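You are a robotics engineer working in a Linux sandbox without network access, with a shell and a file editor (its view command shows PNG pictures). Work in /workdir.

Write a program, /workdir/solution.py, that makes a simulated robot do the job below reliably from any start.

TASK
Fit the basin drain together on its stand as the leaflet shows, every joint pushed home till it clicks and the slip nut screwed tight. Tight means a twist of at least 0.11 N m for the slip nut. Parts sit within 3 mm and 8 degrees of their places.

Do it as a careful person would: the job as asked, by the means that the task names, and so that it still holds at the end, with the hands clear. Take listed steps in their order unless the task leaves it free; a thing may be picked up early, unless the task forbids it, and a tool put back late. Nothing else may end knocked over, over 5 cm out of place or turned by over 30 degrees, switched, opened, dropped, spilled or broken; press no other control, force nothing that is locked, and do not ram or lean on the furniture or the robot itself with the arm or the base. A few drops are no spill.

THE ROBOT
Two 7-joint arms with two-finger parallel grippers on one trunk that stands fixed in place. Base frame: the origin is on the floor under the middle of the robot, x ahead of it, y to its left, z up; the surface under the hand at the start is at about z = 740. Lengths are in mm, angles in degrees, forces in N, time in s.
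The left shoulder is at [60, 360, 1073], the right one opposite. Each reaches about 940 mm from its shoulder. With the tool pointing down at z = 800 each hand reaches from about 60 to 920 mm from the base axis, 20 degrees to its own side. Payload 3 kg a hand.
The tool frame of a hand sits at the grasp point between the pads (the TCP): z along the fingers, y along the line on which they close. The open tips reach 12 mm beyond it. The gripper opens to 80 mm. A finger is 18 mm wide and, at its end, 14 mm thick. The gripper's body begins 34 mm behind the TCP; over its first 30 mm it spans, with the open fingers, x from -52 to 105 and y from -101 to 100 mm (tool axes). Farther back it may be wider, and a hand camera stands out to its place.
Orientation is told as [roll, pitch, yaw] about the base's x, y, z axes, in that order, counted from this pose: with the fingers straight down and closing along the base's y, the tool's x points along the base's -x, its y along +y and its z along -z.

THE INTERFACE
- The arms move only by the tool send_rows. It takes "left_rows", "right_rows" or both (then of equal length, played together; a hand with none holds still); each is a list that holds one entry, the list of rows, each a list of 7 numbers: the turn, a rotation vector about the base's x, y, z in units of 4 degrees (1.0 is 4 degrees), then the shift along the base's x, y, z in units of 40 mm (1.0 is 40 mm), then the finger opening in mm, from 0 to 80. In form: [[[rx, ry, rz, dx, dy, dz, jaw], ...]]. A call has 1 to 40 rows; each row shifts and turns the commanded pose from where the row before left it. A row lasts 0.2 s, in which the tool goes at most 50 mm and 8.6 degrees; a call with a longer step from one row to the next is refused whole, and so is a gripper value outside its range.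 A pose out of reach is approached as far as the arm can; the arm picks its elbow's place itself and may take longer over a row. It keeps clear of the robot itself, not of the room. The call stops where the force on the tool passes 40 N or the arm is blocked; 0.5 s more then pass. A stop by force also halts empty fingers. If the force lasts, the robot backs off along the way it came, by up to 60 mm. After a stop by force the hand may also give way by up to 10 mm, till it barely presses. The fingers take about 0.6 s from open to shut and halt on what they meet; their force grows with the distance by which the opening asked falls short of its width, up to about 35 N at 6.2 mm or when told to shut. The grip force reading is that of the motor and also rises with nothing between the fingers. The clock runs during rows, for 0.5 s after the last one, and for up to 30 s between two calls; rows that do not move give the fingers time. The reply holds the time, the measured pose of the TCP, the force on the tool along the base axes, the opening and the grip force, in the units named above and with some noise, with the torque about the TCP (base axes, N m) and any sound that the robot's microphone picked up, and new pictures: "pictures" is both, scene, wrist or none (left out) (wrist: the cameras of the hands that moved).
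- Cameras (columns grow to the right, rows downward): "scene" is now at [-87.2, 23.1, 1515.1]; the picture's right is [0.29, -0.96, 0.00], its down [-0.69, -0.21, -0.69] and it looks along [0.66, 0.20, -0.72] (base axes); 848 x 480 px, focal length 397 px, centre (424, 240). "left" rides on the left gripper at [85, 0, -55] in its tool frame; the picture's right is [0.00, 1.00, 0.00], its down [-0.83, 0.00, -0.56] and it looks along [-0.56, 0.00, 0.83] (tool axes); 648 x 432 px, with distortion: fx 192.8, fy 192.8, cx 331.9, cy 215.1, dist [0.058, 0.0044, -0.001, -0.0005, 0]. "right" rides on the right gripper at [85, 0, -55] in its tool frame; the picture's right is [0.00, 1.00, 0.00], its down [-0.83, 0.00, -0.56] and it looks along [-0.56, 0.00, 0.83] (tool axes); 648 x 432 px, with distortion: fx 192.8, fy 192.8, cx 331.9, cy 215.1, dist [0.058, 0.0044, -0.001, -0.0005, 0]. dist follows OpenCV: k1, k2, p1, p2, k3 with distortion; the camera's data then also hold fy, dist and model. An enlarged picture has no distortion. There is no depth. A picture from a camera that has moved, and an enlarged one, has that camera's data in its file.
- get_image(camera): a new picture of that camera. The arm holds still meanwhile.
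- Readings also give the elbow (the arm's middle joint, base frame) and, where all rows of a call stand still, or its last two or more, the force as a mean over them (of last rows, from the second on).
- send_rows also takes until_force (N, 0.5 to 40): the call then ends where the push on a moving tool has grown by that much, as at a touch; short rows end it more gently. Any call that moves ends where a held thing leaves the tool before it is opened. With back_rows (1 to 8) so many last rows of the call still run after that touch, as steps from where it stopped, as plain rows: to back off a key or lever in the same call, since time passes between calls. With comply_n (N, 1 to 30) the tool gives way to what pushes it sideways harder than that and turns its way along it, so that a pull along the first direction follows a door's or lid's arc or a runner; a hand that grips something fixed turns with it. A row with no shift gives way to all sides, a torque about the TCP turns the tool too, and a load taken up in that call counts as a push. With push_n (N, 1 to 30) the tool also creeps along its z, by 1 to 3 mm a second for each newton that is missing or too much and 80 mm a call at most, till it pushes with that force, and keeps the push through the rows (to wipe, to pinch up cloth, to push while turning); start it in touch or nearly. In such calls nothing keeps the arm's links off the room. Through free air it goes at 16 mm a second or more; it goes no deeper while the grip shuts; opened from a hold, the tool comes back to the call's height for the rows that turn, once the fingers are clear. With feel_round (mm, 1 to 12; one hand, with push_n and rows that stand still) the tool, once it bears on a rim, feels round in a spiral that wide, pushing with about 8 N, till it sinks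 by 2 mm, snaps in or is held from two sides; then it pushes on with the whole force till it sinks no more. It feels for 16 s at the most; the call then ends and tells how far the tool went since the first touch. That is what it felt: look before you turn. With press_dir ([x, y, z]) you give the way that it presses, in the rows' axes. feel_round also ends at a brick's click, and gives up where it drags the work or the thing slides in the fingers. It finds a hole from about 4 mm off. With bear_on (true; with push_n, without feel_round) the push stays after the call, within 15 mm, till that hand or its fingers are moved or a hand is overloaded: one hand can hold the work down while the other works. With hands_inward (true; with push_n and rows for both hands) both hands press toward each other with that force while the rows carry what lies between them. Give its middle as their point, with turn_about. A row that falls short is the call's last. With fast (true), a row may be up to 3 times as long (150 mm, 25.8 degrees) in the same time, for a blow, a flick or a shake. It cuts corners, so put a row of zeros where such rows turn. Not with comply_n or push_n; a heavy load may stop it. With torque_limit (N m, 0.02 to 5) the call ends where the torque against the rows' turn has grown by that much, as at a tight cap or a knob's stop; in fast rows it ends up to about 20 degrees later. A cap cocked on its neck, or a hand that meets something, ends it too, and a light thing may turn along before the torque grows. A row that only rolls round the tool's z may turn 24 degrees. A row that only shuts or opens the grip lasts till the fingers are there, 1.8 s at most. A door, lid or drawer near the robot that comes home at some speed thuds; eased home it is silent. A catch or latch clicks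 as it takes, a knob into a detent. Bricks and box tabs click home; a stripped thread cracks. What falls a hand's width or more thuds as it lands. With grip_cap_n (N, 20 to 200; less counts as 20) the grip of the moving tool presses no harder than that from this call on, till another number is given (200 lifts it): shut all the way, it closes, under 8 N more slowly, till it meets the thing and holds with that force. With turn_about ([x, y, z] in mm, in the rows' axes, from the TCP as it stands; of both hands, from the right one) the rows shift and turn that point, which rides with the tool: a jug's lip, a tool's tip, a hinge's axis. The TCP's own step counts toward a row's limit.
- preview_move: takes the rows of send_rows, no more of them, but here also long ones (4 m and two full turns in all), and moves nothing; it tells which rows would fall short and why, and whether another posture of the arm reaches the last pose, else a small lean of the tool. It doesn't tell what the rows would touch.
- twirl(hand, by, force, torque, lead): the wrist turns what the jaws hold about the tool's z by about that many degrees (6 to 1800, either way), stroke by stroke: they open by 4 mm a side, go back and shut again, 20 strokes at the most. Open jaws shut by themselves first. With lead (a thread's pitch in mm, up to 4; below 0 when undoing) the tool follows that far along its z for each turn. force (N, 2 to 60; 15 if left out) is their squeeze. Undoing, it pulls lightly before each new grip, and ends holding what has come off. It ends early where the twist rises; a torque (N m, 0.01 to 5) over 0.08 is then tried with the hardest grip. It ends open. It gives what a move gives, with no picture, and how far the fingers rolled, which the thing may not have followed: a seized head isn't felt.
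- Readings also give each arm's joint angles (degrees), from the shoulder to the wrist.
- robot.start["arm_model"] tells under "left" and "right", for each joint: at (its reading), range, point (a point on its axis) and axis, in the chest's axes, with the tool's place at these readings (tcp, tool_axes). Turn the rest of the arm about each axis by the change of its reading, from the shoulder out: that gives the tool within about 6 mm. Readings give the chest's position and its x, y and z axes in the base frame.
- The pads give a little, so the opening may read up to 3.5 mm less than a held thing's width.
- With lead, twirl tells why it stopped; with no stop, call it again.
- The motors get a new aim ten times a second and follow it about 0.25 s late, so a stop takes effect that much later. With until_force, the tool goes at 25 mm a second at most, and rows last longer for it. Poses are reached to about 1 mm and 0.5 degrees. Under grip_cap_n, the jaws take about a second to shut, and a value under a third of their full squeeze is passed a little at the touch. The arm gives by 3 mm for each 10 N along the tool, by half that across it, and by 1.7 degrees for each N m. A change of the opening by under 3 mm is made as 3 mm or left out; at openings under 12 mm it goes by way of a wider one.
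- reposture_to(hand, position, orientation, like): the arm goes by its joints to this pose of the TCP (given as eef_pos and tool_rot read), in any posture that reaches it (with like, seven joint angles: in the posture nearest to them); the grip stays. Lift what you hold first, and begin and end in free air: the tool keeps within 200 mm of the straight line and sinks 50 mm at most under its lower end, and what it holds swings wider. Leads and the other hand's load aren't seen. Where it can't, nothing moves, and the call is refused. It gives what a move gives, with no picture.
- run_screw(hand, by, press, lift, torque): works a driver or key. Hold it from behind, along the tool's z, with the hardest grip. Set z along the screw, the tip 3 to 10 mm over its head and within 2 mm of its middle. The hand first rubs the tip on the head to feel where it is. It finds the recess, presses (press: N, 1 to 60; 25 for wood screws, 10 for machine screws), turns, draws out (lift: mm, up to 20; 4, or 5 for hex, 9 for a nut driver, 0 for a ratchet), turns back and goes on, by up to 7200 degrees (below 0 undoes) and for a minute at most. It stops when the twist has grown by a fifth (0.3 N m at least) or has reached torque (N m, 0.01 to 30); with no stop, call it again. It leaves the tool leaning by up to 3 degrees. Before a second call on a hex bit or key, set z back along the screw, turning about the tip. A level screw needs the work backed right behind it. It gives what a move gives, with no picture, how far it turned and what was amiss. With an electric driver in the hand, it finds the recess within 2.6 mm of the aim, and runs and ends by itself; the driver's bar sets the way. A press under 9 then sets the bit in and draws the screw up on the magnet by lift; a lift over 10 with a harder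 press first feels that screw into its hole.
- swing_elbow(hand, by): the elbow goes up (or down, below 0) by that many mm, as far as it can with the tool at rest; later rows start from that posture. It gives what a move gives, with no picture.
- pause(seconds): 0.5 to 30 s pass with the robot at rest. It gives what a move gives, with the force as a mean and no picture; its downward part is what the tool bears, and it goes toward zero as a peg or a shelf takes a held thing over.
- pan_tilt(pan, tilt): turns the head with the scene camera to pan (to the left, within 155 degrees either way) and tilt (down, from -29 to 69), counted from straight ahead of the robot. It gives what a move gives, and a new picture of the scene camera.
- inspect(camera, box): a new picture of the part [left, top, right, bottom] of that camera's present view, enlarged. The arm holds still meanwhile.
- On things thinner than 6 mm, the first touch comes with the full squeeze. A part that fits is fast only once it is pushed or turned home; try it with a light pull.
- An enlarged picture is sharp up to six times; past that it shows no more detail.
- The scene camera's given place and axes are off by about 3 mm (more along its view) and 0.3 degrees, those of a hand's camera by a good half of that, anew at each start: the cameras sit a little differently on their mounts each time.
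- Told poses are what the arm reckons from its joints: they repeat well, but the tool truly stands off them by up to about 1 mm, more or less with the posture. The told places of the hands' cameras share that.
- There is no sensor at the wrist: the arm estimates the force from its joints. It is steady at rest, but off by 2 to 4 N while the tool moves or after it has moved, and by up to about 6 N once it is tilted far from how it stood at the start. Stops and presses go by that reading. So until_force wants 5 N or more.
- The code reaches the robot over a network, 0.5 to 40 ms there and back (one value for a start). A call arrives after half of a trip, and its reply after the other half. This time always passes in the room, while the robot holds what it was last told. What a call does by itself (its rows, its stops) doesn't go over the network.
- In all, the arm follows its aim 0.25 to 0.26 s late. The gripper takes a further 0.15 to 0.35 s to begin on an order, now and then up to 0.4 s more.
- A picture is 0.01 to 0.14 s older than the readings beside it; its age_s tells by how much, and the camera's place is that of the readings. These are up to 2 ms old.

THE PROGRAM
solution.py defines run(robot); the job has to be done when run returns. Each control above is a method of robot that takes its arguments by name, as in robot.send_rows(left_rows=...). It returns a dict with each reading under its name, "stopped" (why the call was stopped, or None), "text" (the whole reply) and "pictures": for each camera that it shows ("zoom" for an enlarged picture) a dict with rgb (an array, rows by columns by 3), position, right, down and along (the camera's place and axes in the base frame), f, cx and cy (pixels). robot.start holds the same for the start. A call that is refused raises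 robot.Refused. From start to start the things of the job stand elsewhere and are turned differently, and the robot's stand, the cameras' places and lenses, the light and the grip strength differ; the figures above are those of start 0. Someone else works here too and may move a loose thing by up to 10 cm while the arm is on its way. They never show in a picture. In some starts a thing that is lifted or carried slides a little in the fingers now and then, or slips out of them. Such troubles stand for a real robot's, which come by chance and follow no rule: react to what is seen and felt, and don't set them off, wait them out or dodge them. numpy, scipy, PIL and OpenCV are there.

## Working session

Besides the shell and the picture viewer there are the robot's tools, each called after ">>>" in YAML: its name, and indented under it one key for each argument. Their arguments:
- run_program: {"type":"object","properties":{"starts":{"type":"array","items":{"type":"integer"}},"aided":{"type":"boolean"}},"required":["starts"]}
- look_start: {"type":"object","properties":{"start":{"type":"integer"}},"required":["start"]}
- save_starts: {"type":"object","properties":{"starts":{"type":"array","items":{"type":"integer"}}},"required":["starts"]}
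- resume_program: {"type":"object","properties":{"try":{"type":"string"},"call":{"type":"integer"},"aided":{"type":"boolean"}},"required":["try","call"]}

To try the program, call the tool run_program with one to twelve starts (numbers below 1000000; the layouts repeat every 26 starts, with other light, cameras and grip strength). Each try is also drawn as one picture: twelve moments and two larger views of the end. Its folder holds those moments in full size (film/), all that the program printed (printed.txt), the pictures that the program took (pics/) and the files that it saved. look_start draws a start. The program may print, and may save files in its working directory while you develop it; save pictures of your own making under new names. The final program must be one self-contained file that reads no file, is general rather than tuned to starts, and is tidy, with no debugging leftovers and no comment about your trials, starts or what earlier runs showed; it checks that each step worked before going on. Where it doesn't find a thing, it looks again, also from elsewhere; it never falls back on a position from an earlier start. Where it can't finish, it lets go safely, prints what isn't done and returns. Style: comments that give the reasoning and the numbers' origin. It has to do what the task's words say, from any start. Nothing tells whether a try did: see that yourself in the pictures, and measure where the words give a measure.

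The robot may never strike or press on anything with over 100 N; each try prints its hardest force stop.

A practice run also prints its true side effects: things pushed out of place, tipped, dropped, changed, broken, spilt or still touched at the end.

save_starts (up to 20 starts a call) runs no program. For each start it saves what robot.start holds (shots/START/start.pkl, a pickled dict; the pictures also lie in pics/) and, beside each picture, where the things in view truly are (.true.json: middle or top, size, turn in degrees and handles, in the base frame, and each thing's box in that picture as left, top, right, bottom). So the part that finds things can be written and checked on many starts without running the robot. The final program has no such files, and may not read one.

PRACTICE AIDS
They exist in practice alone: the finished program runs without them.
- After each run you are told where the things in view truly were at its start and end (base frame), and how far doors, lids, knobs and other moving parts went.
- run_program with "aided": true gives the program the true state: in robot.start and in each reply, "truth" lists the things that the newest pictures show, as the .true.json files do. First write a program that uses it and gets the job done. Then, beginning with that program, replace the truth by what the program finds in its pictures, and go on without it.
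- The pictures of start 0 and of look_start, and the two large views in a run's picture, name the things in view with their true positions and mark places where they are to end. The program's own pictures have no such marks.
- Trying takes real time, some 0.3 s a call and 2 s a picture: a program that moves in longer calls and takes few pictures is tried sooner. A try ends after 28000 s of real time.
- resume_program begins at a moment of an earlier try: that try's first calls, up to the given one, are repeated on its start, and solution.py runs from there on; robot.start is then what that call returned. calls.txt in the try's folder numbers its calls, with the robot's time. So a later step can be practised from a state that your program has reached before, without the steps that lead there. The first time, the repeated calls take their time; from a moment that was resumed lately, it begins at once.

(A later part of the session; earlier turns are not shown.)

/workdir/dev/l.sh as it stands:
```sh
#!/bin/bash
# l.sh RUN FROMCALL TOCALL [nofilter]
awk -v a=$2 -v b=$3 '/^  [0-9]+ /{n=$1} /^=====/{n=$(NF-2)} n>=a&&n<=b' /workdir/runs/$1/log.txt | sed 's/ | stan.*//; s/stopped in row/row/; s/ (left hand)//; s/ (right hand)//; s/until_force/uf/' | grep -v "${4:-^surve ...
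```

>>> run_program:
  starts: [121,105,128,119,124,125,117,120,122,127,129,116]
  aided: true

```text
start 121: the program ran to its end; ended at 895 s after 462 calls; force stops 0; side effects: none; picture: runs/031_start121/film.png
truly, at the start (base frame, mm): drain stand middle [774.0, 184.0, 763.0], turned -72.0 degrees; chrome tailpiece middle [843.0, 485.0, 795.0], turned 1.0 degrees; medium drain pipe middle [602.0, 330.0, 778.0], turned -108.0 degrees; sanitary tee middle [712.0, 468.0, 768.0], turned -152.0 degrees; long drain pipe middle [579.0, -39.0, 764.0], turned -50.0 degrees; drain trap middle [766.0, -113.0, 769.0], turned 161.0 degrees; trap adapter middle [590.0, 221.0, 763.0], turned -37.0 degrees; slip nut middle [593.0, 446.0, 748.0], turned 145.0 degrees; short drain pipe middle [600.0, 101.0, 764.0], turned 122.0 degrees; test cap middle [751.0, 635.0, 750.0], turned -45.0 degrees
truly, at the end (base frame, mm): drain stand middle [772.0, 189.0, 763.0], turned -73.0 degrees; chrome tailpiece middle [818.0, 55.0, 910.0], turned -45.0 degrees; medium drain pipe middle [742.0, 287.0, 807.0], turned 164.0 degrees; sanitary tee middle [747.0, 271.0, 882.0], turned -72.0 degrees; long drain pipe middle [771.0, 198.0, 889.0], turned -162.0 degrees; drain trap middle [803.0, 98.0, 839.0], turned -171.0 degrees; trap adapter middle [818.0, 55.0, 872.0], turned -47.0 degrees; slip nut middle [818.0, 55.0, 891.0], turned -121.0 degrees; short drain pipe middle [742.0, 287.0, 948.0], turned 78.0 degrees; test cap middle [742.0, 287.0, 971.0], turned -103.0 degrees

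start 105: the program ran to its end; ended at 929 s after 472 calls; force stops 0; side effects: none; picture: runs/031_start105/film.png
truly, at the start (base frame, mm): drain stand middle [754.0, 287.0, 763.0], turned -84.0 degrees; chrome tailpiece middle [588.0, 522.0, 795.0], turned 72.0 degrees; medium drain pipe middle [693.0, 536.0, 764.0], turned -23.0 degrees; sanitary tee middle [808.0, 553.0, 768.0], turned -36.0 degrees; long drain pipe middle [582.0, 30.0, 764.0], turned -136.0 degrees; drain trap middle [774.0, -23.0, 769.0], turned -175.0 degrees; trap adapter middle [571.0, 360.0, 763.0], turned -67.0 degrees; slip nut middle [654.0, 679.0, 748.0], turned -38.0 degrees; short drain pipe middle [577.0, 166.0, 764.0], turned 102.0 degrees; test cap middle [766.0, 724.0, 750.0], turned 80.0 degrees
truly, at the end (base frame, mm): drain stand middle [752.0, 282.0, 763.0], turned -85.0 degrees; chrome tailpiece middle [764.0, 140.0, 910.0], turned 32.0 degrees; medium drain pipe middle [743.0, 384.0, 807.0], turned 101.0 degrees; sanitary tee middle [744.0, 367.0, 882.0], turned -85.0 degrees; long drain pipe middle [751.0, 290.0, 889.0], turned -175.0 degrees; drain trap middle [760.0, 185.0, 839.0], turned 171.0 degrees; trap adapter middle [764.0, 141.0, 872.0], turned -60.0 degrees; slip nut middle [764.0, 141.0, 891.0], turned 12.0 degrees; short drain pipe middle [743.0, 384.0, 948.0], turned 95.0 degrees; test cap middle [743.0, 384.0, 971.0], turned 50.0 degrees; lead plug middle [578.0, -429.0, 746.0], turned -90.0 degrees; lead plug middle [617.0, -379.0, 746.0], turned -90.0 degrees

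start 128: the program ran to its end; ended at 1240 s after 673 calls; force stops 0; side effects: none; picture: runs/031_start128/film.png
truly, at the start (base frame, mm): drain stand middle [772.0, 178.0, 763.0], turned -90.0 degrees; chrome tailpiece middle [573.0, 449.0, 795.0], turned -27.0 degrees; medium drain pipe middle [635.0, 367.0, 764.0], turned 161.0 degrees; sanitary tee middle [855.0, 453.0, 768.0], turned 58.0 degrees; long drain pipe middle [576.0, -17.0, 764.0], turned -111.0 degrees; drain trap middle [743.0, -100.0, 769.0], turned 169.0 degrees; trap adapter middle [651.0, 259.0, 763.0], turned -137.0 degrees; slip nut middle [643.0, 527.0, 748.0], turned 10.0 degrees; short drain pipe middle [585.0, 117.0, 764.0], turned 153.0 degrees; test cap middle [905.0, 579.0, 750.0], turned 95.0 degrees; lead plug middle [617.0, -479.0, 746.0], turned -90.0 degrees
truly, at the end (base frame, mm): drain stand middle [772.0, 182.0, 763.0], turned -90.0 degrees; chrome tailpiece middle [769.0, 40.0, 910.0], turned 122.0 degrees; medium drain pipe middle [773.0, 284.0, 807.0], turned 105.0 degrees; sanitary tee middle [772.0, 267.0, 882.0], turned -91.0 degrees; long drain pipe middle [771.0, 190.0, 889.0], turned 179.0 degrees; drain trap middle [769.0, 85.0, 839.0], turned 174.0 degrees; trap adapter middle [769.0, 40.0, 872.0], turned -161.0 degrees; slip nut middle [769.0, 40.0, 891.0], turned -82.0 degrees; short drain pipe middle [773.0, 284.0, 948.0], turned 89.0 degrees; test cap middle [773.0, 284.0, 971.0], turned 79.0 degrees
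321 the trap found no way in; 344 the trap is not where it was; 403 the fingers did not close on the part; 416 the fingers did not close on the part

start 119: the program ran to its end; ended at 885 s after 439 calls; force stops 0; side effects: none; picture: runs/031_start119/film.png
truly, at the start (base frame, mm): drain stand middle [777.0, 198.0, 763.0], turned -97.0 degrees; chrome tailpiece middle [763.0, 439.0, 795.0], turned 119.0 degrees; medium drain pipe middle [684.0, 530.0, 764.0], turned -91.0 degrees; sanitary tee middle [808.0, 559.0, 768.0], turned -39.0 degrees; long drain pipe middle [625.0, 24.0, 790.0], turned -76.0 degrees; drain trap middle [783.0, -119.0, 769.0], turned 146.0 degrees; trap adapter middle [604.0, 220.0, 763.0], turned -44.0 degrees; slip nut middle [600.0, 461.0, 748.0], turned 3.0 degrees; short drain pipe middle [588.0, 133.0, 764.0], turned -180.0 degrees; test cap middle [631.0, 343.0, 750.0], turned 161.0 degrees
truly, at the end (base frame, mm): drain stand middle [772.0, 197.0, 763.0], turned -101.0 degrees; chrome tailpiece middle [745.0, 58.0, 910.0], turned 106.0 degrees; medium drain pipe middle [792.0, 298.0, 807.0], turned -116.0 degrees; sanitary tee middle [789.0, 281.0, 882.0], turned -101.0 degrees; long drain pipe middle [774.0, 205.0, 889.0], turned 169.0 degrees; drain trap middle [754.0, 102.0, 839.0], turned 135.0 degrees; trap adapter middle [745.0, 58.0, 872.0], turned -56.0 degrees; slip nut middle [745.0, 58.0, 891.0], turned -83.0 degrees; short drain pipe middle [792.0, 298.0, 948.0], turned 93.0 degrees; test cap middle [792.0, 298.0, 971.0], turned -164.0 degrees
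144 the part slipped out of the fingers

start 124: the program ran to its end; ended at 818 s after 412 calls; force stops 0; side effects: none; picture: runs/031_start124/film.png
truly, at the start (base frame, mm): drain stand middle [772.0, 202.0, 763.0], turned -107.0 degrees; chrome tailpiece middle [869.0, 421.0, 795.0], turned -178.0 degrees; medium drain pipe middle [601.0, 293.0, 764.0], turned 83.0 degrees; sanitary tee middle [713.0, 431.0, 795.0], turned -1.0 degrees; long drain pipe middle [589.0, 45.0, 764.0], turned -170.0 degrees; drain trap middle [753.0, -122.0, 769.0], turned -176.0 degrees; trap adapter middle [593.0, 442.0, 763.0], turned -17.0 degrees; slip nut middle [619.0, 545.0, 748.0], turned 156.0 degrees; short drain pipe middle [594.0, 203.0, 764.0], turned 13.0 degrees; test cap middle [715.0, 638.0, 750.0], turned -74.0 degrees
truly, at the end (base frame, mm): 
382 the fingers did not close on the part

start 125: the program ran to its end; ended at 907 s after 463 calls; force stops 0; side effects: none; picture: runs/031_start125/film.png
truly, at the start (base frame, mm): drain stand middle [739.0, 251.0, 763.0], turned -78.0 degrees; chrome tailpiece middle [590.0, 407.0, 795.0], turned 157.0 degrees; medium drain pipe middle [591.0, 223.0, 764.0], turned -169.0 degrees; sanitary tee middle [822.0, 562.0, 768.0], turned -19.0 degrees; long drain pipe middle [570.0, 104.0, 764.0], turned -160.0 degrees; drain trap middle [718.0, -90.0, 769.0], turned 168.0 degrees; trap adapter middle [575.0, 327.0, 763.0], turned 132.0 degrees; slip nut middle [603.0, 598.0, 748.0], turned -1.0 degrees; short drain pipe middle [571.0, -7.0, 764.0], turned 110.0 degrees; test cap middle [691.0, 581.0, 750.0], turned 82.0 degrees
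truly, at the end (base frame, mm): drain stand middle [738.0, 255.0, 763.0], turned -79.0 degrees; chrome tailpiece middle [766.0, 116.0, 910.0], turned 3.0 degrees; medium drain pipe middle [718.0, 356.0, 807.0], turned 86.0 degrees; sanitary tee middle [721.0, 339.0, 882.0], turned -79.0 degrees; long drain pipe middle [736.0, 263.0, 889.0], turned -169.0 degrees; drain trap middle [757.0, 160.0, 839.0], turned 166.0 degrees; trap adapter middle [766.0, 116.0, 872.0], turned 116.0 degrees; slip nut middle [766.0, 116.0, 891.0], turned -93.0 degrees; short drain pipe middle [718.0, 355.0, 948.0], turned 71.0 degrees; test cap middle [718.0, 355.0, 971.0], turned 48.0 degrees; lead plug middle [617.0, -430.0, 746.0], turned -90.0 degrees; lead plug middle [578.0, -479.0, 746.0], turned -90.0 degrees
37 the tee is not where it was; 205 the fingers did not close on the part

start 117: the program ran to its end; ended at 826 s after 418 calls; force stops 0; side effects: none; picture: runs/031_start117/film.png
truly, at the start (base frame, mm): drain stand middle [754.0, 205.0, 763.0], turned -91.0 degrees; chrome tailpiece middle [600.0, 522.0, 795.0], turned 16.0 degrees; medium drain pipe middle [614.0, 335.0, 764.0], turned 141.0 degrees; sanitary tee middle [789.0, 451.0, 795.0], turned 8.0 degrees; long drain pipe middle [621.0, 19.0, 764.0], turned 134.0 degrees; drain trap middle [766.0, -92.0, 769.0], turned -165.0 degrees; trap adapter middle [603.0, 227.0, 763.0], turned -168.0 degrees; slip nut middle [777.0, 624.0, 748.0], turned 72.0 degrees; short drain pipe middle [541.0, 63.0, 764.0], turned 9.0 degrees; test cap middle [602.0, 428.0, 750.0], turned -177.0 degrees
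truly, at the end (base frame, mm): drain stand middle [760.0, 207.0, 763.0], turned -90.0 degrees; chrome tailpiece middle [759.0, 65.0, 910.0], turned -131.0 degrees; medium drain pipe middle [760.0, 309.0, 807.0], turned 120.0 degrees; sanitary tee middle [760.0, 292.0, 882.0], turned -90.0 degrees; long drain pipe middle [760.0, 215.0, 889.0], turned 180.0 degrees; drain trap middle [759.0, 110.0, 839.0], turned 18.0 degrees; trap adapter middle [759.0, 65.0, 872.0], turned -4.0 degrees; slip nut middle [759.0, 65.0, 891.0], turned -76.0 degrees; short drain pipe middle [760.0, 309.0, 948.0], turned 90.0 degrees; test cap middle [760.0, 309.0, 971.0], turned 153.0 degrees

start 120: the program ran to its end; ended at 1332 s after 793 calls; force stops 0; side effects: none; picture: runs/031_start120/film.png
truly, at the start (base frame, mm): drain stand middle [823.0, 186.0, 763.0], turned -82.0 degrees; chrome tailpiece middle [888.0, 616.0, 795.0], turned 35.0 degrees; medium drain pipe middle [672.0, 340.0, 764.0], turned -67.0 degrees; sanitary tee middle [800.0, 477.0, 768.0], turned -122.0 degrees; long drain pipe middle [608.0, 24.0, 764.0], turned 52.0 degrees; drain trap middle [758.0, -139.0, 769.0], turned 177.0 degrees; trap adapter middle [688.0, 244.0, 763.0], turned -99.0 degrees; slip nut middle [761.0, 635.0, 748.0], turned -137.0 degrees; short drain pipe middle [667.0, 150.0, 764.0], turned -138.0 degrees; test cap middle [670.0, 440.0, 750.0], turned 134.0 degrees
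truly, at the end (base frame, mm): drain stand middle [812.0, 173.0, 763.0], turned -85.0 degrees; chrome tailpiece middle [721.0, -42.0, 756.0], turned -52.0 degrees; medium drain pipe middle [802.0, 275.0, 807.0], turned 125.0 degrees; sanitary tee middle [804.0, 259.0, 882.0], turned -85.0 degrees; long drain pipe middle [811.0, 182.0, 889.0], turned -175.0 degrees; drain trap middle [819.0, 77.0, 839.0], turned -177.0 degrees; trap adapter middle [824.0, 32.0, 872.0], turned -95.0 degrees; slip nut middle [824.0, 32.0, 891.0], turned 135.0 degrees; short drain pipe middle [802.0, 275.0, 948.0], turned 95.0 degrees; test cap middle [802.0, 275.0, 971.0], turned -175.0 degrees
398 the tailpiece found no way in; 513 the tailpiece found no way in; 547 the part slipped out of the fingers

start 122: the program ran to its end; ended at 895 s after 477 calls; force stops 0; side effects: none; picture: runs/031_start122/film.png
truly, at the start (base frame, mm): drain stand middle [729.0, 179.0, 763.0], turned -90.0 degrees; chrome tailpiece middle [814.0, 537.0, 795.0], turned -96.0 degrees; medium drain pipe middle [698.0, 525.0, 764.0], turned -33.0 degrees; sanitary tee middle [746.0, 418.0, 795.0], turned 18.0 degrees; long drain pipe middle [614.0, 259.0, 764.0], turned -156.0 degrees; drain trap middle [694.0, -130.0, 769.0], turned 174.0 degrees; trap adapter middle [568.0, 481.0, 763.0], turned 135.0 degrees; slip nut middle [596.0, 364.0, 748.0], turned -86.0 degrees; short drain pipe middle [605.0, 75.0, 764.0], turned 157.0 degrees; test cap middle [596.0, 626.0, 750.0], turned -115.0 degrees
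truly, at the end (base frame, mm): drain stand middle [733.0, 183.0, 763.0], turned -89.0 degrees; chrome tailpiece middle [738.0, 42.0, 910.0], turned -124.0 degrees; medium drain pipe middle [731.0, 286.0, 807.0], turned -89.0 degrees; sanitary tee middle [732.0, 269.0, 882.0], turned -88.0 degrees; long drain pipe middle [734.0, 192.0, 889.0], turned -178.0 degrees; drain trap middle [738.0, 86.0, 839.0], turned 5.0 degrees; trap adapter middle [739.0, 42.0, 872.0], turned 91.0 degrees; slip nut middle [738.0, 42.0, 891.0], turned -115.0 degrees; short drain pipe middle [731.0, 286.0, 948.0], turned 75.0 degrees; test cap middle [731.0, 286.0, 971.0], turned -143.0 degrees

start 127: the program ran to its end; ended at 844 s after 426 calls; force stops 0; side effects: none; picture: runs/031_start127/film.png
truly, at the start (base frame, mm): drain stand middle [768.0, 183.0, 763.0], turned -82.0 degrees; chrome tailpiece middle [666.0, 534.0, 795.0], turned -83.0 degrees; medium drain pipe middle [706.0, 636.0, 764.0], turned 107.0 degrees; sanitary tee middle [748.0, 435.0, 795.0], turned -25.0 degrees; long drain pipe middle [589.0, -53.0, 764.0], turned -29.0 degrees; drain trap middle [753.0, -117.0, 769.0], turned 176.0 degrees; trap adapter middle [645.0, 473.0, 763.0], turned -90.0 degrees; slip nut middle [819.0, 540.0, 748.0], turned 41.0 degrees; short drain pipe middle [610.0, 177.0, 764.0], turned -145.0 degrees; test cap middle [615.0, 273.0, 750.0], turned 75.0 degrees
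truly, at the end (base frame, mm): drain stand middle [770.0, 170.0, 763.0], turned -82.0 degrees; chrome tailpiece middle [787.0, 29.0, 910.0], turned -122.0 degrees; medium drain pipe middle [756.0, 271.0, 807.0], turned -83.0 degrees; sanitary tee middle [758.0, 255.0, 882.0], turned -83.0 degrees; long drain pipe middle [768.0, 178.0, 889.0], turned -173.0 degrees; drain trap middle [781.0, 73.0, 839.0], turned 24.0 degrees; trap adapter middle [787.0, 29.0, 872.0], turned 132.0 degrees; slip nut middle [787.0, 29.0, 891.0], turned -2.0 degrees; short drain pipe middle [756.0, 271.0, 948.0], turned 127.0 degrees; test cap middle [756.0, 271.0, 971.0], turned -158.0 degrees

start 129: the program ran to its end; ended at 896 s after 477 calls; force stops 0; side effects: none; picture: runs/031_start129/film.png
truly, at the start (base frame, mm): drain stand middle [775.0, 188.0, 763.0], turned -90.0 degrees; chrome tailpiece middle [894.0, 567.0, 795.0], turned 139.0 degrees; medium drain pipe middle [643.0, 315.0, 764.0], turned 168.0 degrees; sanitary tee middle [863.0, 452.0, 768.0], turned -113.0 degrees; long drain pipe middle [630.0, 55.0, 764.0], turned -135.0 degrees; drain trap middle [720.0, -109.0, 769.0], turned 164.0 degrees; trap adapter middle [668.0, 200.0, 763.0], turned 90.0 degrees; slip nut middle [668.0, 433.0, 748.0], turned 125.0 degrees; short drain pipe middle [650.0, 135.0, 769.0], turned -90.0 degrees; test cap middle [706.0, 526.0, 750.0], turned -19.0 degrees; lead plug middle [667.0, -479.0, 746.0], turned -90.0 degrees
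truly, at the end (base frame, mm): drain stand middle [778.0, 183.0, 763.0], turned -91.0 degrees; chrome tailpiece middle [776.0, 41.0, 910.0], turned 95.0 degrees; medium drain pipe middle [779.0, 285.0, 807.0], turned 89.0 degrees; sanitary tee middle [779.0, 268.0, 882.0], turned -91.0 degrees; long drain pipe middle [778.0, 191.0, 889.0], turned 179.0 degrees; drain trap middle [777.0, 86.0, 839.0], turned 11.0 degrees; trap adapter middle [776.0, 41.0, 872.0], turned 105.0 degrees; slip nut middle [776.0, 41.0, 891.0], turned 81.0 degrees; short drain pipe middle [779.0, 285.0, 948.0], turned 7.0 degrees; test cap middle [779.0, 285.0, 971.0], turned -6.0 degrees
40 the tee is not where it was

start 116: the program ran to its end; ended at 1007 s after 518 calls; force stops 0; side effects: none; picture: runs/031_start116/film.png
truly, at the start (base frame, mm): drain stand middle [791.0, 182.0, 763.0], turned -92.0 degrees; chrome tailpiece middle [726.0, 545.0, 795.0], turned 174.0 degrees; medium drain pipe middle [667.0, 262.0, 764.0], turned 64.0 degrees; sanitary tee middle [812.0, 450.0, 768.0], turned 85.0 degrees; long drain pipe middle [665.0, -114.0, 764.0], turned -72.0 degrees; drain trap middle [837.0, -118.0, 769.0], turned -157.0 degrees; trap adapter middle [650.0, 3.0, 763.0], turned 123.0 degrees; slip nut middle [676.0, 430.0, 748.0], turned -129.0 degrees; short drain pipe middle [640.0, 159.0, 764.0], turned 109.0 degrees; test cap middle [634.0, 550.0, 750.0], turned 31.0 degrees
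truly, at the end (base frame, mm): drain stand middle [796.0, 186.0, 763.0], turned -91.0 degrees; chrome tailpiece middle [792.0, 44.0, 910.0], turned 143.0 degrees; medium drain pipe middle [798.0, 288.0, 807.0], turned 119.0 degrees; sanitary tee middle [798.0, 272.0, 882.0], turned -92.0 degrees; long drain pipe middle [796.0, 194.0, 889.0], turned 179.0 degrees; drain trap middle [793.0, 89.0, 839.0], turned 15.0 degrees; trap adapter middle [792.0, 44.0, 872.0], turned 47.0 degrees; slip nut middle [792.0, 44.0, 891.0], turned -39.0 degrees; short drain pipe middle [798.0, 288.0, 948.0], turned 89.0 degrees; test cap middle [798.0, 288.0, 971.0], turned 104.0 degrees
192 the trap did not go home
```

```bash
cd /workdir/dev; cat kin.txt | cut -c1-200; echo; ./l.sh 031_start120 320 420 | head -120
```

```text
0 med:l tee:l> tee:l lon:r tra:r ada:l tai:l sli:l str:r60 sho:l cap:l slid0 218 calls 37s 141MB
1 med:l> med:l tee:l> tee:l lon:r d35 d35 tra:l> tra:r d35 d35 ada:l tai:l sli:l str:l60 sho:l cap:l slid0 254 calls 215s 154MB
2 med:l tee:l> tee:l lon:r tra:r ada:r tai:l sli:l str:r60 sho:l cap:l slid0 225 calls 238s 139MB
3 med:l tee:l> tee:l lon:r tra:r ada:r tai:l sli:l str:r60 sho:l cap:l slid0 220 calls 77s 156MB
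4 med:l tee:l> tee:l> tee:l lon:r tra:r ada:l tai:l sli:l str:r60 sho:l cap:l slid0 243 calls 111s 139MB
5 med:l tee:l> tee:l> tee:l lon:r tra:r ada:l tai:l sli:l str:r60 sho:l cap:l slid0 239 calls 128s 158MB
6 med:l tee:l> tee:l> tee:l lon:r tra:r ada:l tai:l sli:l str:r60 sho:l cap:l slid0 242 calls 82s 157MB
7 med:l tee:l> tee:l lon:r tra:r d35 d35 ada:l tai:l sli:l str:r60 sho:l cap:l slid0 226 calls 65s 138MB
8 med:l tee:l> tee:l lon:r tra:r ada:l tai:l sli:l str:r60 sho:l cap:l slid0 219 calls 44s 139MB
9 med:l tee:l> tee:l> tee:l lon:r tra:r ada:l tai:l sli:l str:r60 sho:l cap:l slid0 232 calls 59s 157MB
10 med:l tee:l> tee:l lon:r tra:NONE tra:NONE tra:NONE tra:NONE drag:('right', [-61.0, -35.0, 0.0]) tra:r ada:l tai:l sli:l str:l60 sho:l cap:l slid0 232 calls 214s 156MB
11 med:l tee:l> tee:l lon:r d35 d35 tra:r> tra:r d35 d35 ada:r tai:l sli:l str:l60 sho:l cap:l slid0 242 calls 140s 156MB
12 med:l tee:l> tee:l> tee:l lon:r tra:r> tra:r ada:r tai:l sli:l str:r60 sho:l cap:l slid0 252 calls 87s 155MB
13 med:l tee:l lon:r tra:r ada:l tai:l sli:l str:r60 sho:l cap:l slid0 205 calls 64s 156MB
14 med:l tee:l> tee:l lon:r d35 d35 tra:r> tra:r d35 d35 ada:l tai:l sli:l str:l60 sho:l cap:l slid0 244 calls 92s 157MB
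15 med:l tee:l> tee:l lon:r tra:r> tra:r ada:l tai:l sli:l str:r60 sho:l cap:l slid0 239 calls 102s 153MB
16 med:l tee:l> tee:l lon:r d35 d35 tra:r d70 d70 ada:r tai:l sli:l str:r60 sho:l cap:l slid0 227 calls 70s 140MB
17 med:l tee:l> tee:l lon:r tra:r> tra:r ada:l tai:l sli:l str:r45 sho:l cap:l slid0 230 calls 67s 158MB
18 med:l tee:l lon:r tra:r ada:l tai:l sli:l str:r60 sho:l cap:l slid0 205 calls 53s 157MB
19 med:l tee:l> tee:l lon:r tra:r> tra:r ada:l tai:l sli:l str:r45 sho:l cap:l slid0 234 calls 70s 157MB
20 med:l tee:l lon:r tra:r d35 d35 ada:l tai:l sli:l str:l60 sho:l cap:l slid0 211 calls 60s 156MB
21 med:l tee:l> tee:l lon:r tra:r ada:r tai:l sli:l str:l45 sho:l cap:l slid0 225 calls 47s 156MB
22 med:l tee:l> tee:l lon:r tra:r> tra:r ada:l tai:l sli:l str:r60 sho:l cap:l slid0 232 calls 54s 157MB
23 med:l tee:l lon:r tra:r d35 d35 ada:l tai:l sli:l str:r60 sho:l cap:l slid0 214 calls 53s 140MB
24 med:l tee:l> tee:l> tee:l lon:r tra:r d105 d105 ada:r tai:l sli:l str:r60 sho:l cap:l slid0 244 calls 47s 143MB
25 med:l tee:l> tee:l lon:r tra:r d70 d70 ada:l tai:l sli:l str:r60 sho:l cap:l slid0 226 calls 31s 139MB

 320 send l t533 [822.5 40.4 995.8] [ -0.1 -23.4 -22.4] F [0.1 2.1 3.6] w31.9 
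 321 send l t535 {'uf': 6} [822.4 40.3 994.1] [ -0.1 -23.4 -22.5] F [1.4 2. 4.5] w31.9 ['row 8: FORCE'] tail [818, 42, 952] y-17.0 t7
 322 send l t536 [820.3 42.6 995.8] [ -0.4 -24. -22.3] F [0.5 1.5 3.2] w31.9 
 323 send l t536 [819.4 42.3 996.7] [ 0.1 -23.8 -22.6] F [0.7 0.7 3.4] w31.9 
 324 send l t538 {'uf': 6} [819.5 42.4 994.5] [ 0.1 -23.9 -22.5] F [-0.6 0.3 4.4] w31.9 ['row 7: FORCE'] tail [816, 44, 954] y-17.0 t6
 325 send l t539 [822. 42.2 996. ] [ -0.1 -23.4 -22.4] F [0.1 1. 4. ] w31.9 
 326 send l t540 [823.8 42.6 996.6] [ -0.4 -23.9 -22.4] F [1. 0.1 4.7] w31.9 
 327 send l t541 [822.7 42.7 996.3] [ -0.3 -23.8 -22.4] F [1. 0.3 3.9] w31.9 
 328 send l t543 {'uf': 6} [822.5 42.5 994.1] [ -0.3 -23.9 -22.4] F [ 1. -0.1 4.3] w31.9 ['row 8: FORCE'] tail [819, 44, 951] y-17.0 t6
 329 send l t544 [820.6 40.4 995.7] [ 0.3 -23.6 -22.6] F [0. 0. 3.3] w31.9 
 330 send l t544 [820.6 40.5 996.6] [ -0.2 -23.8 -22. ] F [-0.2 0.4 3.3] w31.9 
 331 send l t546 {'uf': 6} [820.3 40.1 994.3] [ -0.1 -23.8 -22.1] F [-0.7 0.2 3.8] w31.9 ['row 8: FORCE'] tail [817, 41, 952] y-17.0 t6
 332 send l t547 [821.3 43. 995.8] [ -0.2 -23.8 -22.6] F [-0.1 -0.2 2.2] w31.9 
 333 send l t548 [820.5 44.5 996.9] [ -0.1 -23.8 -22.6] F [-0.4 -0.5 1.8] w31.9 
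 334 send l t549 [820.7 43.3 996.7] [ -0.3 -23.3 -22. ] F [ 0. -0.1 1.9] w31.9 
 335 send l t550 {'uf': 6} [820.7 43. 994.4] [ -0.4 -23.4 -22. ] F [-0.2 -0.2 3.5] w31.9 ['row 6: FORCE'] tail [816, 44, 954] y-17.0 t7
 336 send l t552 {'uf': 20} [ 821.9 42.2 1013.5] [ -0.1 -23.8 -22.1] F [-0.1 0.4 -0.2] w31.9 tail [816, 44, 954] y-17.0 t7
hold tailpiece v337 0.64 best 0.64 n14 moved [-0.2 -0. -0.1] [ 0. -0.1 -0. ] [838. 37.8 972.9] err[22. -6.2 18.9]
 338 send l t554 [823.2 40.9 997.1] [ -0.1 -23.9 -22.1] F [1.1 0.7 1.4] w31.9 
 339 send l t554 [823.5 41. 995.2] [ 0.4 -23.6 -22.3] F [0.6 0.9 1. ] w31.9 
 340 send l t555 [822.5 40.9 996.7] [ -0.4 -23.4 -22. ] F [1.1 0. 1.9] w31.9 
 341 send l t557 {'uf': 6} [822.3 40.8 994.2] [ -0.3 -23.4 -22. ] F [1.6 0.7 3. ] w31.9 ['row 8: FORCE'] tail [818, 42, 952] y-16.0 t7
 342 send l t558 [819.7 41. 996. ] [ -0.1 -23.8 -22.1] F [2.2 0.9 1.7] w31.9 
 343 send l t560 {'uf': 6} [819.6 41. 994.4] [ -0.1 -23.9 -22.1] F [1.8 1.3 2.8] w31.9 ['row 7: FORCE'] tail [816, 42, 952] y-16.0 t6
 344 send l t560 [821.8 44.2 996.1] [ -0.1 -23.8 -22.1] F [0.7 1.2 2.2] w31.9 
 345 send l t562 {'uf': 6} [821.9 44.2 994.3] [ -0.1 -23.9 -22.1] F [1. 0.7 3.4] w31.9 ['row 7: FORCE'] tail [818, 45, 951] y-16.0 t6
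 346 send l t563 [822.1 38.9 995. ] [ -0.3 -23.4 -22.1] F [0.2 1.8 2.5] w31.9 
 347 send l t564 [822. 40.3 996.4] [ -0.1 -23.9 -22.1] F [1.3 1. 1.4] w31.9 
 348 send l t566 {'uf': 6} [821.7 40.2 994.2] [ -0.1 -23.9 -22.1] F [1.9 1.7 2.9] w31.9 ['row 7: FORCE'] tail [818, 41, 951] y-16.0 t6
 349 send l t567 [819.1 42.4 996.1] [ 0.2 -23.2 -22.2] F [2.2 2. 1.4] w31.9 
 350 send l t567 [819.2 43.4 996. ] [ -0.1 -23.9 -22.1] F [2.1 1.7 1.5] w31.9 
 351 send l t569 {'uf': 6} [819.3 43.3 994.3] [ -0.1 -23.9 -22.1] F [2.3 0.8 2. ] w31.9 ['row 8: FORCE'] tail [815, 45, 952] y-16.0 t6
 352 send l t571 {'uf': 20} [ 821.8 42.1 1013.9] [ -0.3 -23.4 -22. ] F [ 0.2 -1.4 0.6] w31.9 tail [815, 45, 952] y-16.0 t6
hold tailpiece v353 0.63 best 0.63 n14 moved [ 0.4 -0.2 -0.1] [ 0.1 0. -0. ] [837.1 37.7 973.2] err[22.1 -7.3 21.2]
 354 send l t572 [824. 41.7 996.9] [ -0.1 -23.9 -22.2] F [-0.8 0.3 2.1] w31.9 
 355 send l t574 {'uf': 6} [824. 41.9 994. ] [ -0.1 -23.9 -22.1] F [-0.6 0. 3.1] w31.9 ['row 7: FORCE'] tail [820, 43, 951] y-16.0 t6
 356 send l t575 [820. 39.6 996.2] [ -0.1 -23.9 -22.2] F [-0.7 -0.8 0.8] w31.9 
 357 send l t577 {'uf': 6} [820.3 39.8 994.2] [ -0.1 -23.9 -22.1] F [-0.3 -1.1 2.2] w31.9 ['row 7: FORCE'] tail [816, 41, 952] y-16.0 t6
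 358 send l t578 [821.3 44.6 996.4] [ 0.4 -23.7 -22.3] F [-1.1 -0.7 1.1] w31.9 
 359 send l t580 {'uf': 6} [821.2 44.6 994.2] [ 0.4 -23.7 -22.4] F [-0.9 -0.3 1.9] w31.9 ['row 7: FORCE'] tail [817, 46, 954] y-16.0 t7
 360 send l t581 [823.7 39.7 996.1] [ -0.3 -23.5 -22.1] F [1. 1.1 2.2] w31.9 
 361 send l t583 {'uf': 6} [823.8 40. 994.1] [ -0.3 -23.5 -22.1] F [1.7 0.8 2.1] w31.9 ['row 8: FORCE'] tail [820, 41, 951] y-16.0 t7
 362 send l t584 [818.8 41.3 996.1] [ 0.4 -23.8 -22.3] F [1.9 0.3 0.5] w31.9 
 363 send l t586 {'uf': 6} [818.9 41.1 994.4] [ 0.4 -23.8 -22.3] F [1.4 0.2 1.6] w31.9 ['row 7: FORCE'] tail [815, 43, 952] y-16.0 t7
 364 send l t587 {'uf': 20} [ 822.6 41.8 1013.7] [ -0.1 -23.9 -22.1] F [-0.8 0.5 1.2] w31.9 tail [815, 43, 952] y-16.0 t7
hold tailpiece v365 0.64 best 0.64 n14 moved [-0.2 0.2 0.1] [-0.1 -0. 0. ] [838.6 37.5 973.1] err[23.6 -5.5 21.1]
 366 send l t589 [823. 43.1 996.1] [ -0.3 -23.5 -22. ] F [ 0.8 -1.1 2.5] w31.9 
 367 send l t591 {'uf': 6} [822.8 43.2 994.1] [ -0.3 -23.5 -22. ] F [ 1.8 -0.9 4.1] w31.9 ['row 7: FORCE'] tail [819, 45, 951] y-16.0 t7
 368 send l t592 [821.3 39.6 996.3] [ -0.3 -23.4 -22.1] F [0.3 0.4 2.8] w31.9 
 369 send l t594 {'uf': 6} [821.4 39.4 994.3] [ -0.3 -23.5 -22. ] F [0.8 0.7 4.1] w31.9 ['row 7: FORCE'] tail [817, 41, 953] y-16.0 t7
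 370 send l t595 [820. 44.2 995.5] [ -0.1 -23.9 -22.1] F [0. 1.6 2.3] w31.9 
 371 send l t596 [819.4 43.3 996.5] [ -0.1 -23.9 -22.1] F [-0.2 1.6 2. ] w31.9 
 372 send l t596 [819.3 44.6 996.7] [ 0.2 -23.3 -22.2] F [0.1 2.3 1.8] w31.9 
 373 send l t598 {'uf': 6} [819.5 44.4 994.4] [ 0.1 -23.5 -22.2] F [-0.7 1.9 2.6] w31.9 ['row 7: FORCE'] tail [815, 46, 952] y-16.0 t7
 374 send l t599 [824.6 41. 995.1] [ -0.4 -23.6 -22. ] F [-1.4 1.2 1.2] w31.9 
 375 send l t600 [824.6 40.6 997.6] [ 0.3 -23.9 -22.3] F [-0.9 2.4 1.1] w31.9 
 376 send l t601 [824.2 42.1 995.6] [ -0.4 -23.6 -21.5] F [0.2 0.6 0.8] w31.9 
 377 send l t603 {'uf': 6} [823.9 41.2 994. ] [ -0.4 -23.6 -21.5] F [0.7 1.3 2.3] w31.9 ['row 7: FORCE'] tail [820, 43, 951] y-16.0 t7
 378 send l t604 [818.5 40.6 996.5] [ -0.4 -23.6 -22. ] F [1.8 0.9 1.2] w31.9 
 379 send l t606 {'uf': 6} [818.5 39.7 994.5] [ 0. -23.7 -22.2] F [1.5 0.8 2.2] w31.9 ['row 7: FORCE'] tail [820, 43, 951] y-16.0 t7
 380 send l t607 {'uf': 20} [ 821.3 42.6 1014.3] [ 0. -23.7 -22.2] F [ 0.5 0.2 -0.1] w31.9 tail [817, 44, 972] y-16.0 t7
hold tailpiece v381 0.64 best 0.64 n14 moved [-0.4 0.1 0.2] [-0.1 -0.1 0. ] [837.7 38.3 973.6] err[20.7 -5.7 2.6]
 382 send l t609 [822.6 44.7 995.7] [ 0. -23.7 -22.2] F [-0.7 0.4 2.3] w31.9 
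 383 send l t609 [821.8 44.8 997. ] [ -0.8 -23.4 -21.9] F [0.6 0.7 2.4] w31.9 
 384 send l t610 [821.8 44.3 996.3] [ 0. -23.7 -22.2] F [0.6 0.4 2.9] w31.9 
 385 send l t612 {'uf': 6} [821.7 45.1 994. ] [ 0. -23.7 -22.2] F [0.9 0.7 3.9] w31.9 ['row 8: FORCE'] tail [818, 46, 952] y-16.0 t7
 386 send l t613 [822.7 38.1 995.7] [ 0. -23.7 -22.2] F [-0.4 1.1 1. ] w31.9 
 387 send l t614 [821.7 39.3 997.1] [ -0.3 -23.2 -22.1] F [-0.6 1. 1.2] w31.9 
 388 send l t614 [822.9 39.5 995.9] [ -0.6 -23.9 -22. ] F [1. 0.2 2.3] w31.9 
 389 send l t616 {'uf': 6} [822.8 39.3 994.2] [ -0.6 -23.9 -22. ] F [1.2 0.3 3.2] w31.9 ['row 7: FORCE'] tail [819, 40, 951] y-16.0 t7
 390 send l t617 [818.2 42.4 996.2] [ 0. -23.7 -22.2] F [ 2.2 -1.6 1.7] w31.9 
 391 send l t619 {'uf': 6} [818.2 42.2 994.4] [ 0. -23.7 -22.2] F [ 1.3 -1.1 3.5] w31.9 ['row 7: FORCE'] tail [814, 44, 953] y-16.0 t7
 392 send l t620 [824.3 44.1 995.7] [ -0.3 -23.1 -22.1] F [ 0. -1.9 2.6] w31.9 
 393 send l t621 [823.6 42.2 996.5] [ 0. -23.7 -22.2] F [ 0.6 -1.3 3.2] w31.9 
 394 send l t622 [823.9 43.1 996.4] [ -0.5 -23.8 -22. ] F [ 1. -2.2 1.8] w31.9 
 395 send l t624 {'uf': 6} [823.9 43.2 993.9] [ -0.6 -23.9 -22. ] F [ 0.3 -1. 2.3] w31.9 ['row 7: FORCE'] tail [814, 44, 953] y-16.0 t7
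 396 send l t625 [819.4 38.1 995.7] [ 0. -23.6 -22.2] F [ 0.4 -1. 1.6] w31.9 
 397 send l t626 [819.5 39.1 996.8] [ -0.1 -23.7 -22.2] F [ 0.3 -1. 1.4] w31.9 
 398 send l t628 {'uf': 6} [819.3 39.1 994.5] [ 0. -23.8 -22.2] F [ 0.7 -0.4 1.2] w31.9 ['row 8: FORCE'] tail [815, 40, 952] y-16.0 t7
TROUBLE 398 the tailpiece found no way in
 399 send l t629 [ 821.8 43. 1013.6] [ -0.2 -23.3 -22.1] F [0. 0.1 0.8] w31.9 
hold tailpiece v406 0.50 best 0.53 n10 moved [ 1.4 -0.7 2.6] [-0. 0.5 0. ] [680.1 541.3 814. ] err[-134.9 501.3 -138. ]
hold tailpiece v410 0.59 best 0.61 n14 moved [ 0.4 0.1 -0.6] [ 0. 0.3 -0. ] [840.2 41.4 998.1] err[25.2 1.4 46.1]
settle stand v411 e0.53 moved [-6.4 -3.7 2.7] [-0. 0.1 0.6] [814.5 176.5 766.2] err[-3.5 -1.5 3.2] yaw-81.6
settle stand v411 e0.53 moved [-3.3 -0.7 2.6] [-0. 0.1 0.6] [814.5 176.5 766.2] err[-3.5 -1.5 3.2] yaw-81.6
settle adapter v411 e0.58 moved [-0.9 -0.1 -0.8] [ 0.2 2.3 -0. ] [835.2 37.4 873.7] err[-2.8 -0.6 1.7] yaw-81.6
 412 send l t645 {'uf': 20} [ 822.6 42.5 1017. ] [ -0.1 -24.5 -22.5] F [ 0.1 -1.1 2.6] w31.5 tail [815, 40, 952] y-16.0 t7
hold tailpiece v413 0.56 best 0.60 n14 moved [-5.8 0.7 3.2] [ 0.1 0.1 -0. ] [844.9 35.7 973.4] err[29.9 -4.3 21.4]
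 414 send l t646 {'uf': 20} [ 815.8 44.1 1017.3] [ -0.8 -24.2 -22.3] F [ 1.5 -2.2 1.1] w31.5 tail [815, 40, 952] y-16.0 t7
hold tailpiece v415 0.55 best 0.56 n14 moved [ 0.8 -0.4 -0.8] [ 0.1 0. -0. ] [836.5 37. 974. ] err[21.5 -3. 22. ]
 416 send l t648 [816.7 44.1 999.6] [ -0.1 -24.5 -22.5] F [ 1.9 -1. 2. ] w31.5 
 417 send l t649 [816.7 44.2 998.5] [ -0.1 -24.5 -22.5] F [ 2.1 -0.7 1.7] w31.5 
 418 send l t649 [816.8 44.1 999.1] [ -0.1 -24.5 -22.5] F [ 1.9 -0.9 1.5] w31.5 
 419 send l t652 {'uf': 6} [816.9 44.2 994.3] [ -0.1 -24.5 -22.5] F [ 1.3 -0.4 3.7] w31.5 ['row 8: FORCE'] tail [818, 44, 950] y-13.0 t0
 420 send l t652 [816.2 44.4 998.3] [ 0.2 -24.2 -23. ] F [ 0.8 -1.1 2.7] w31.5 
```

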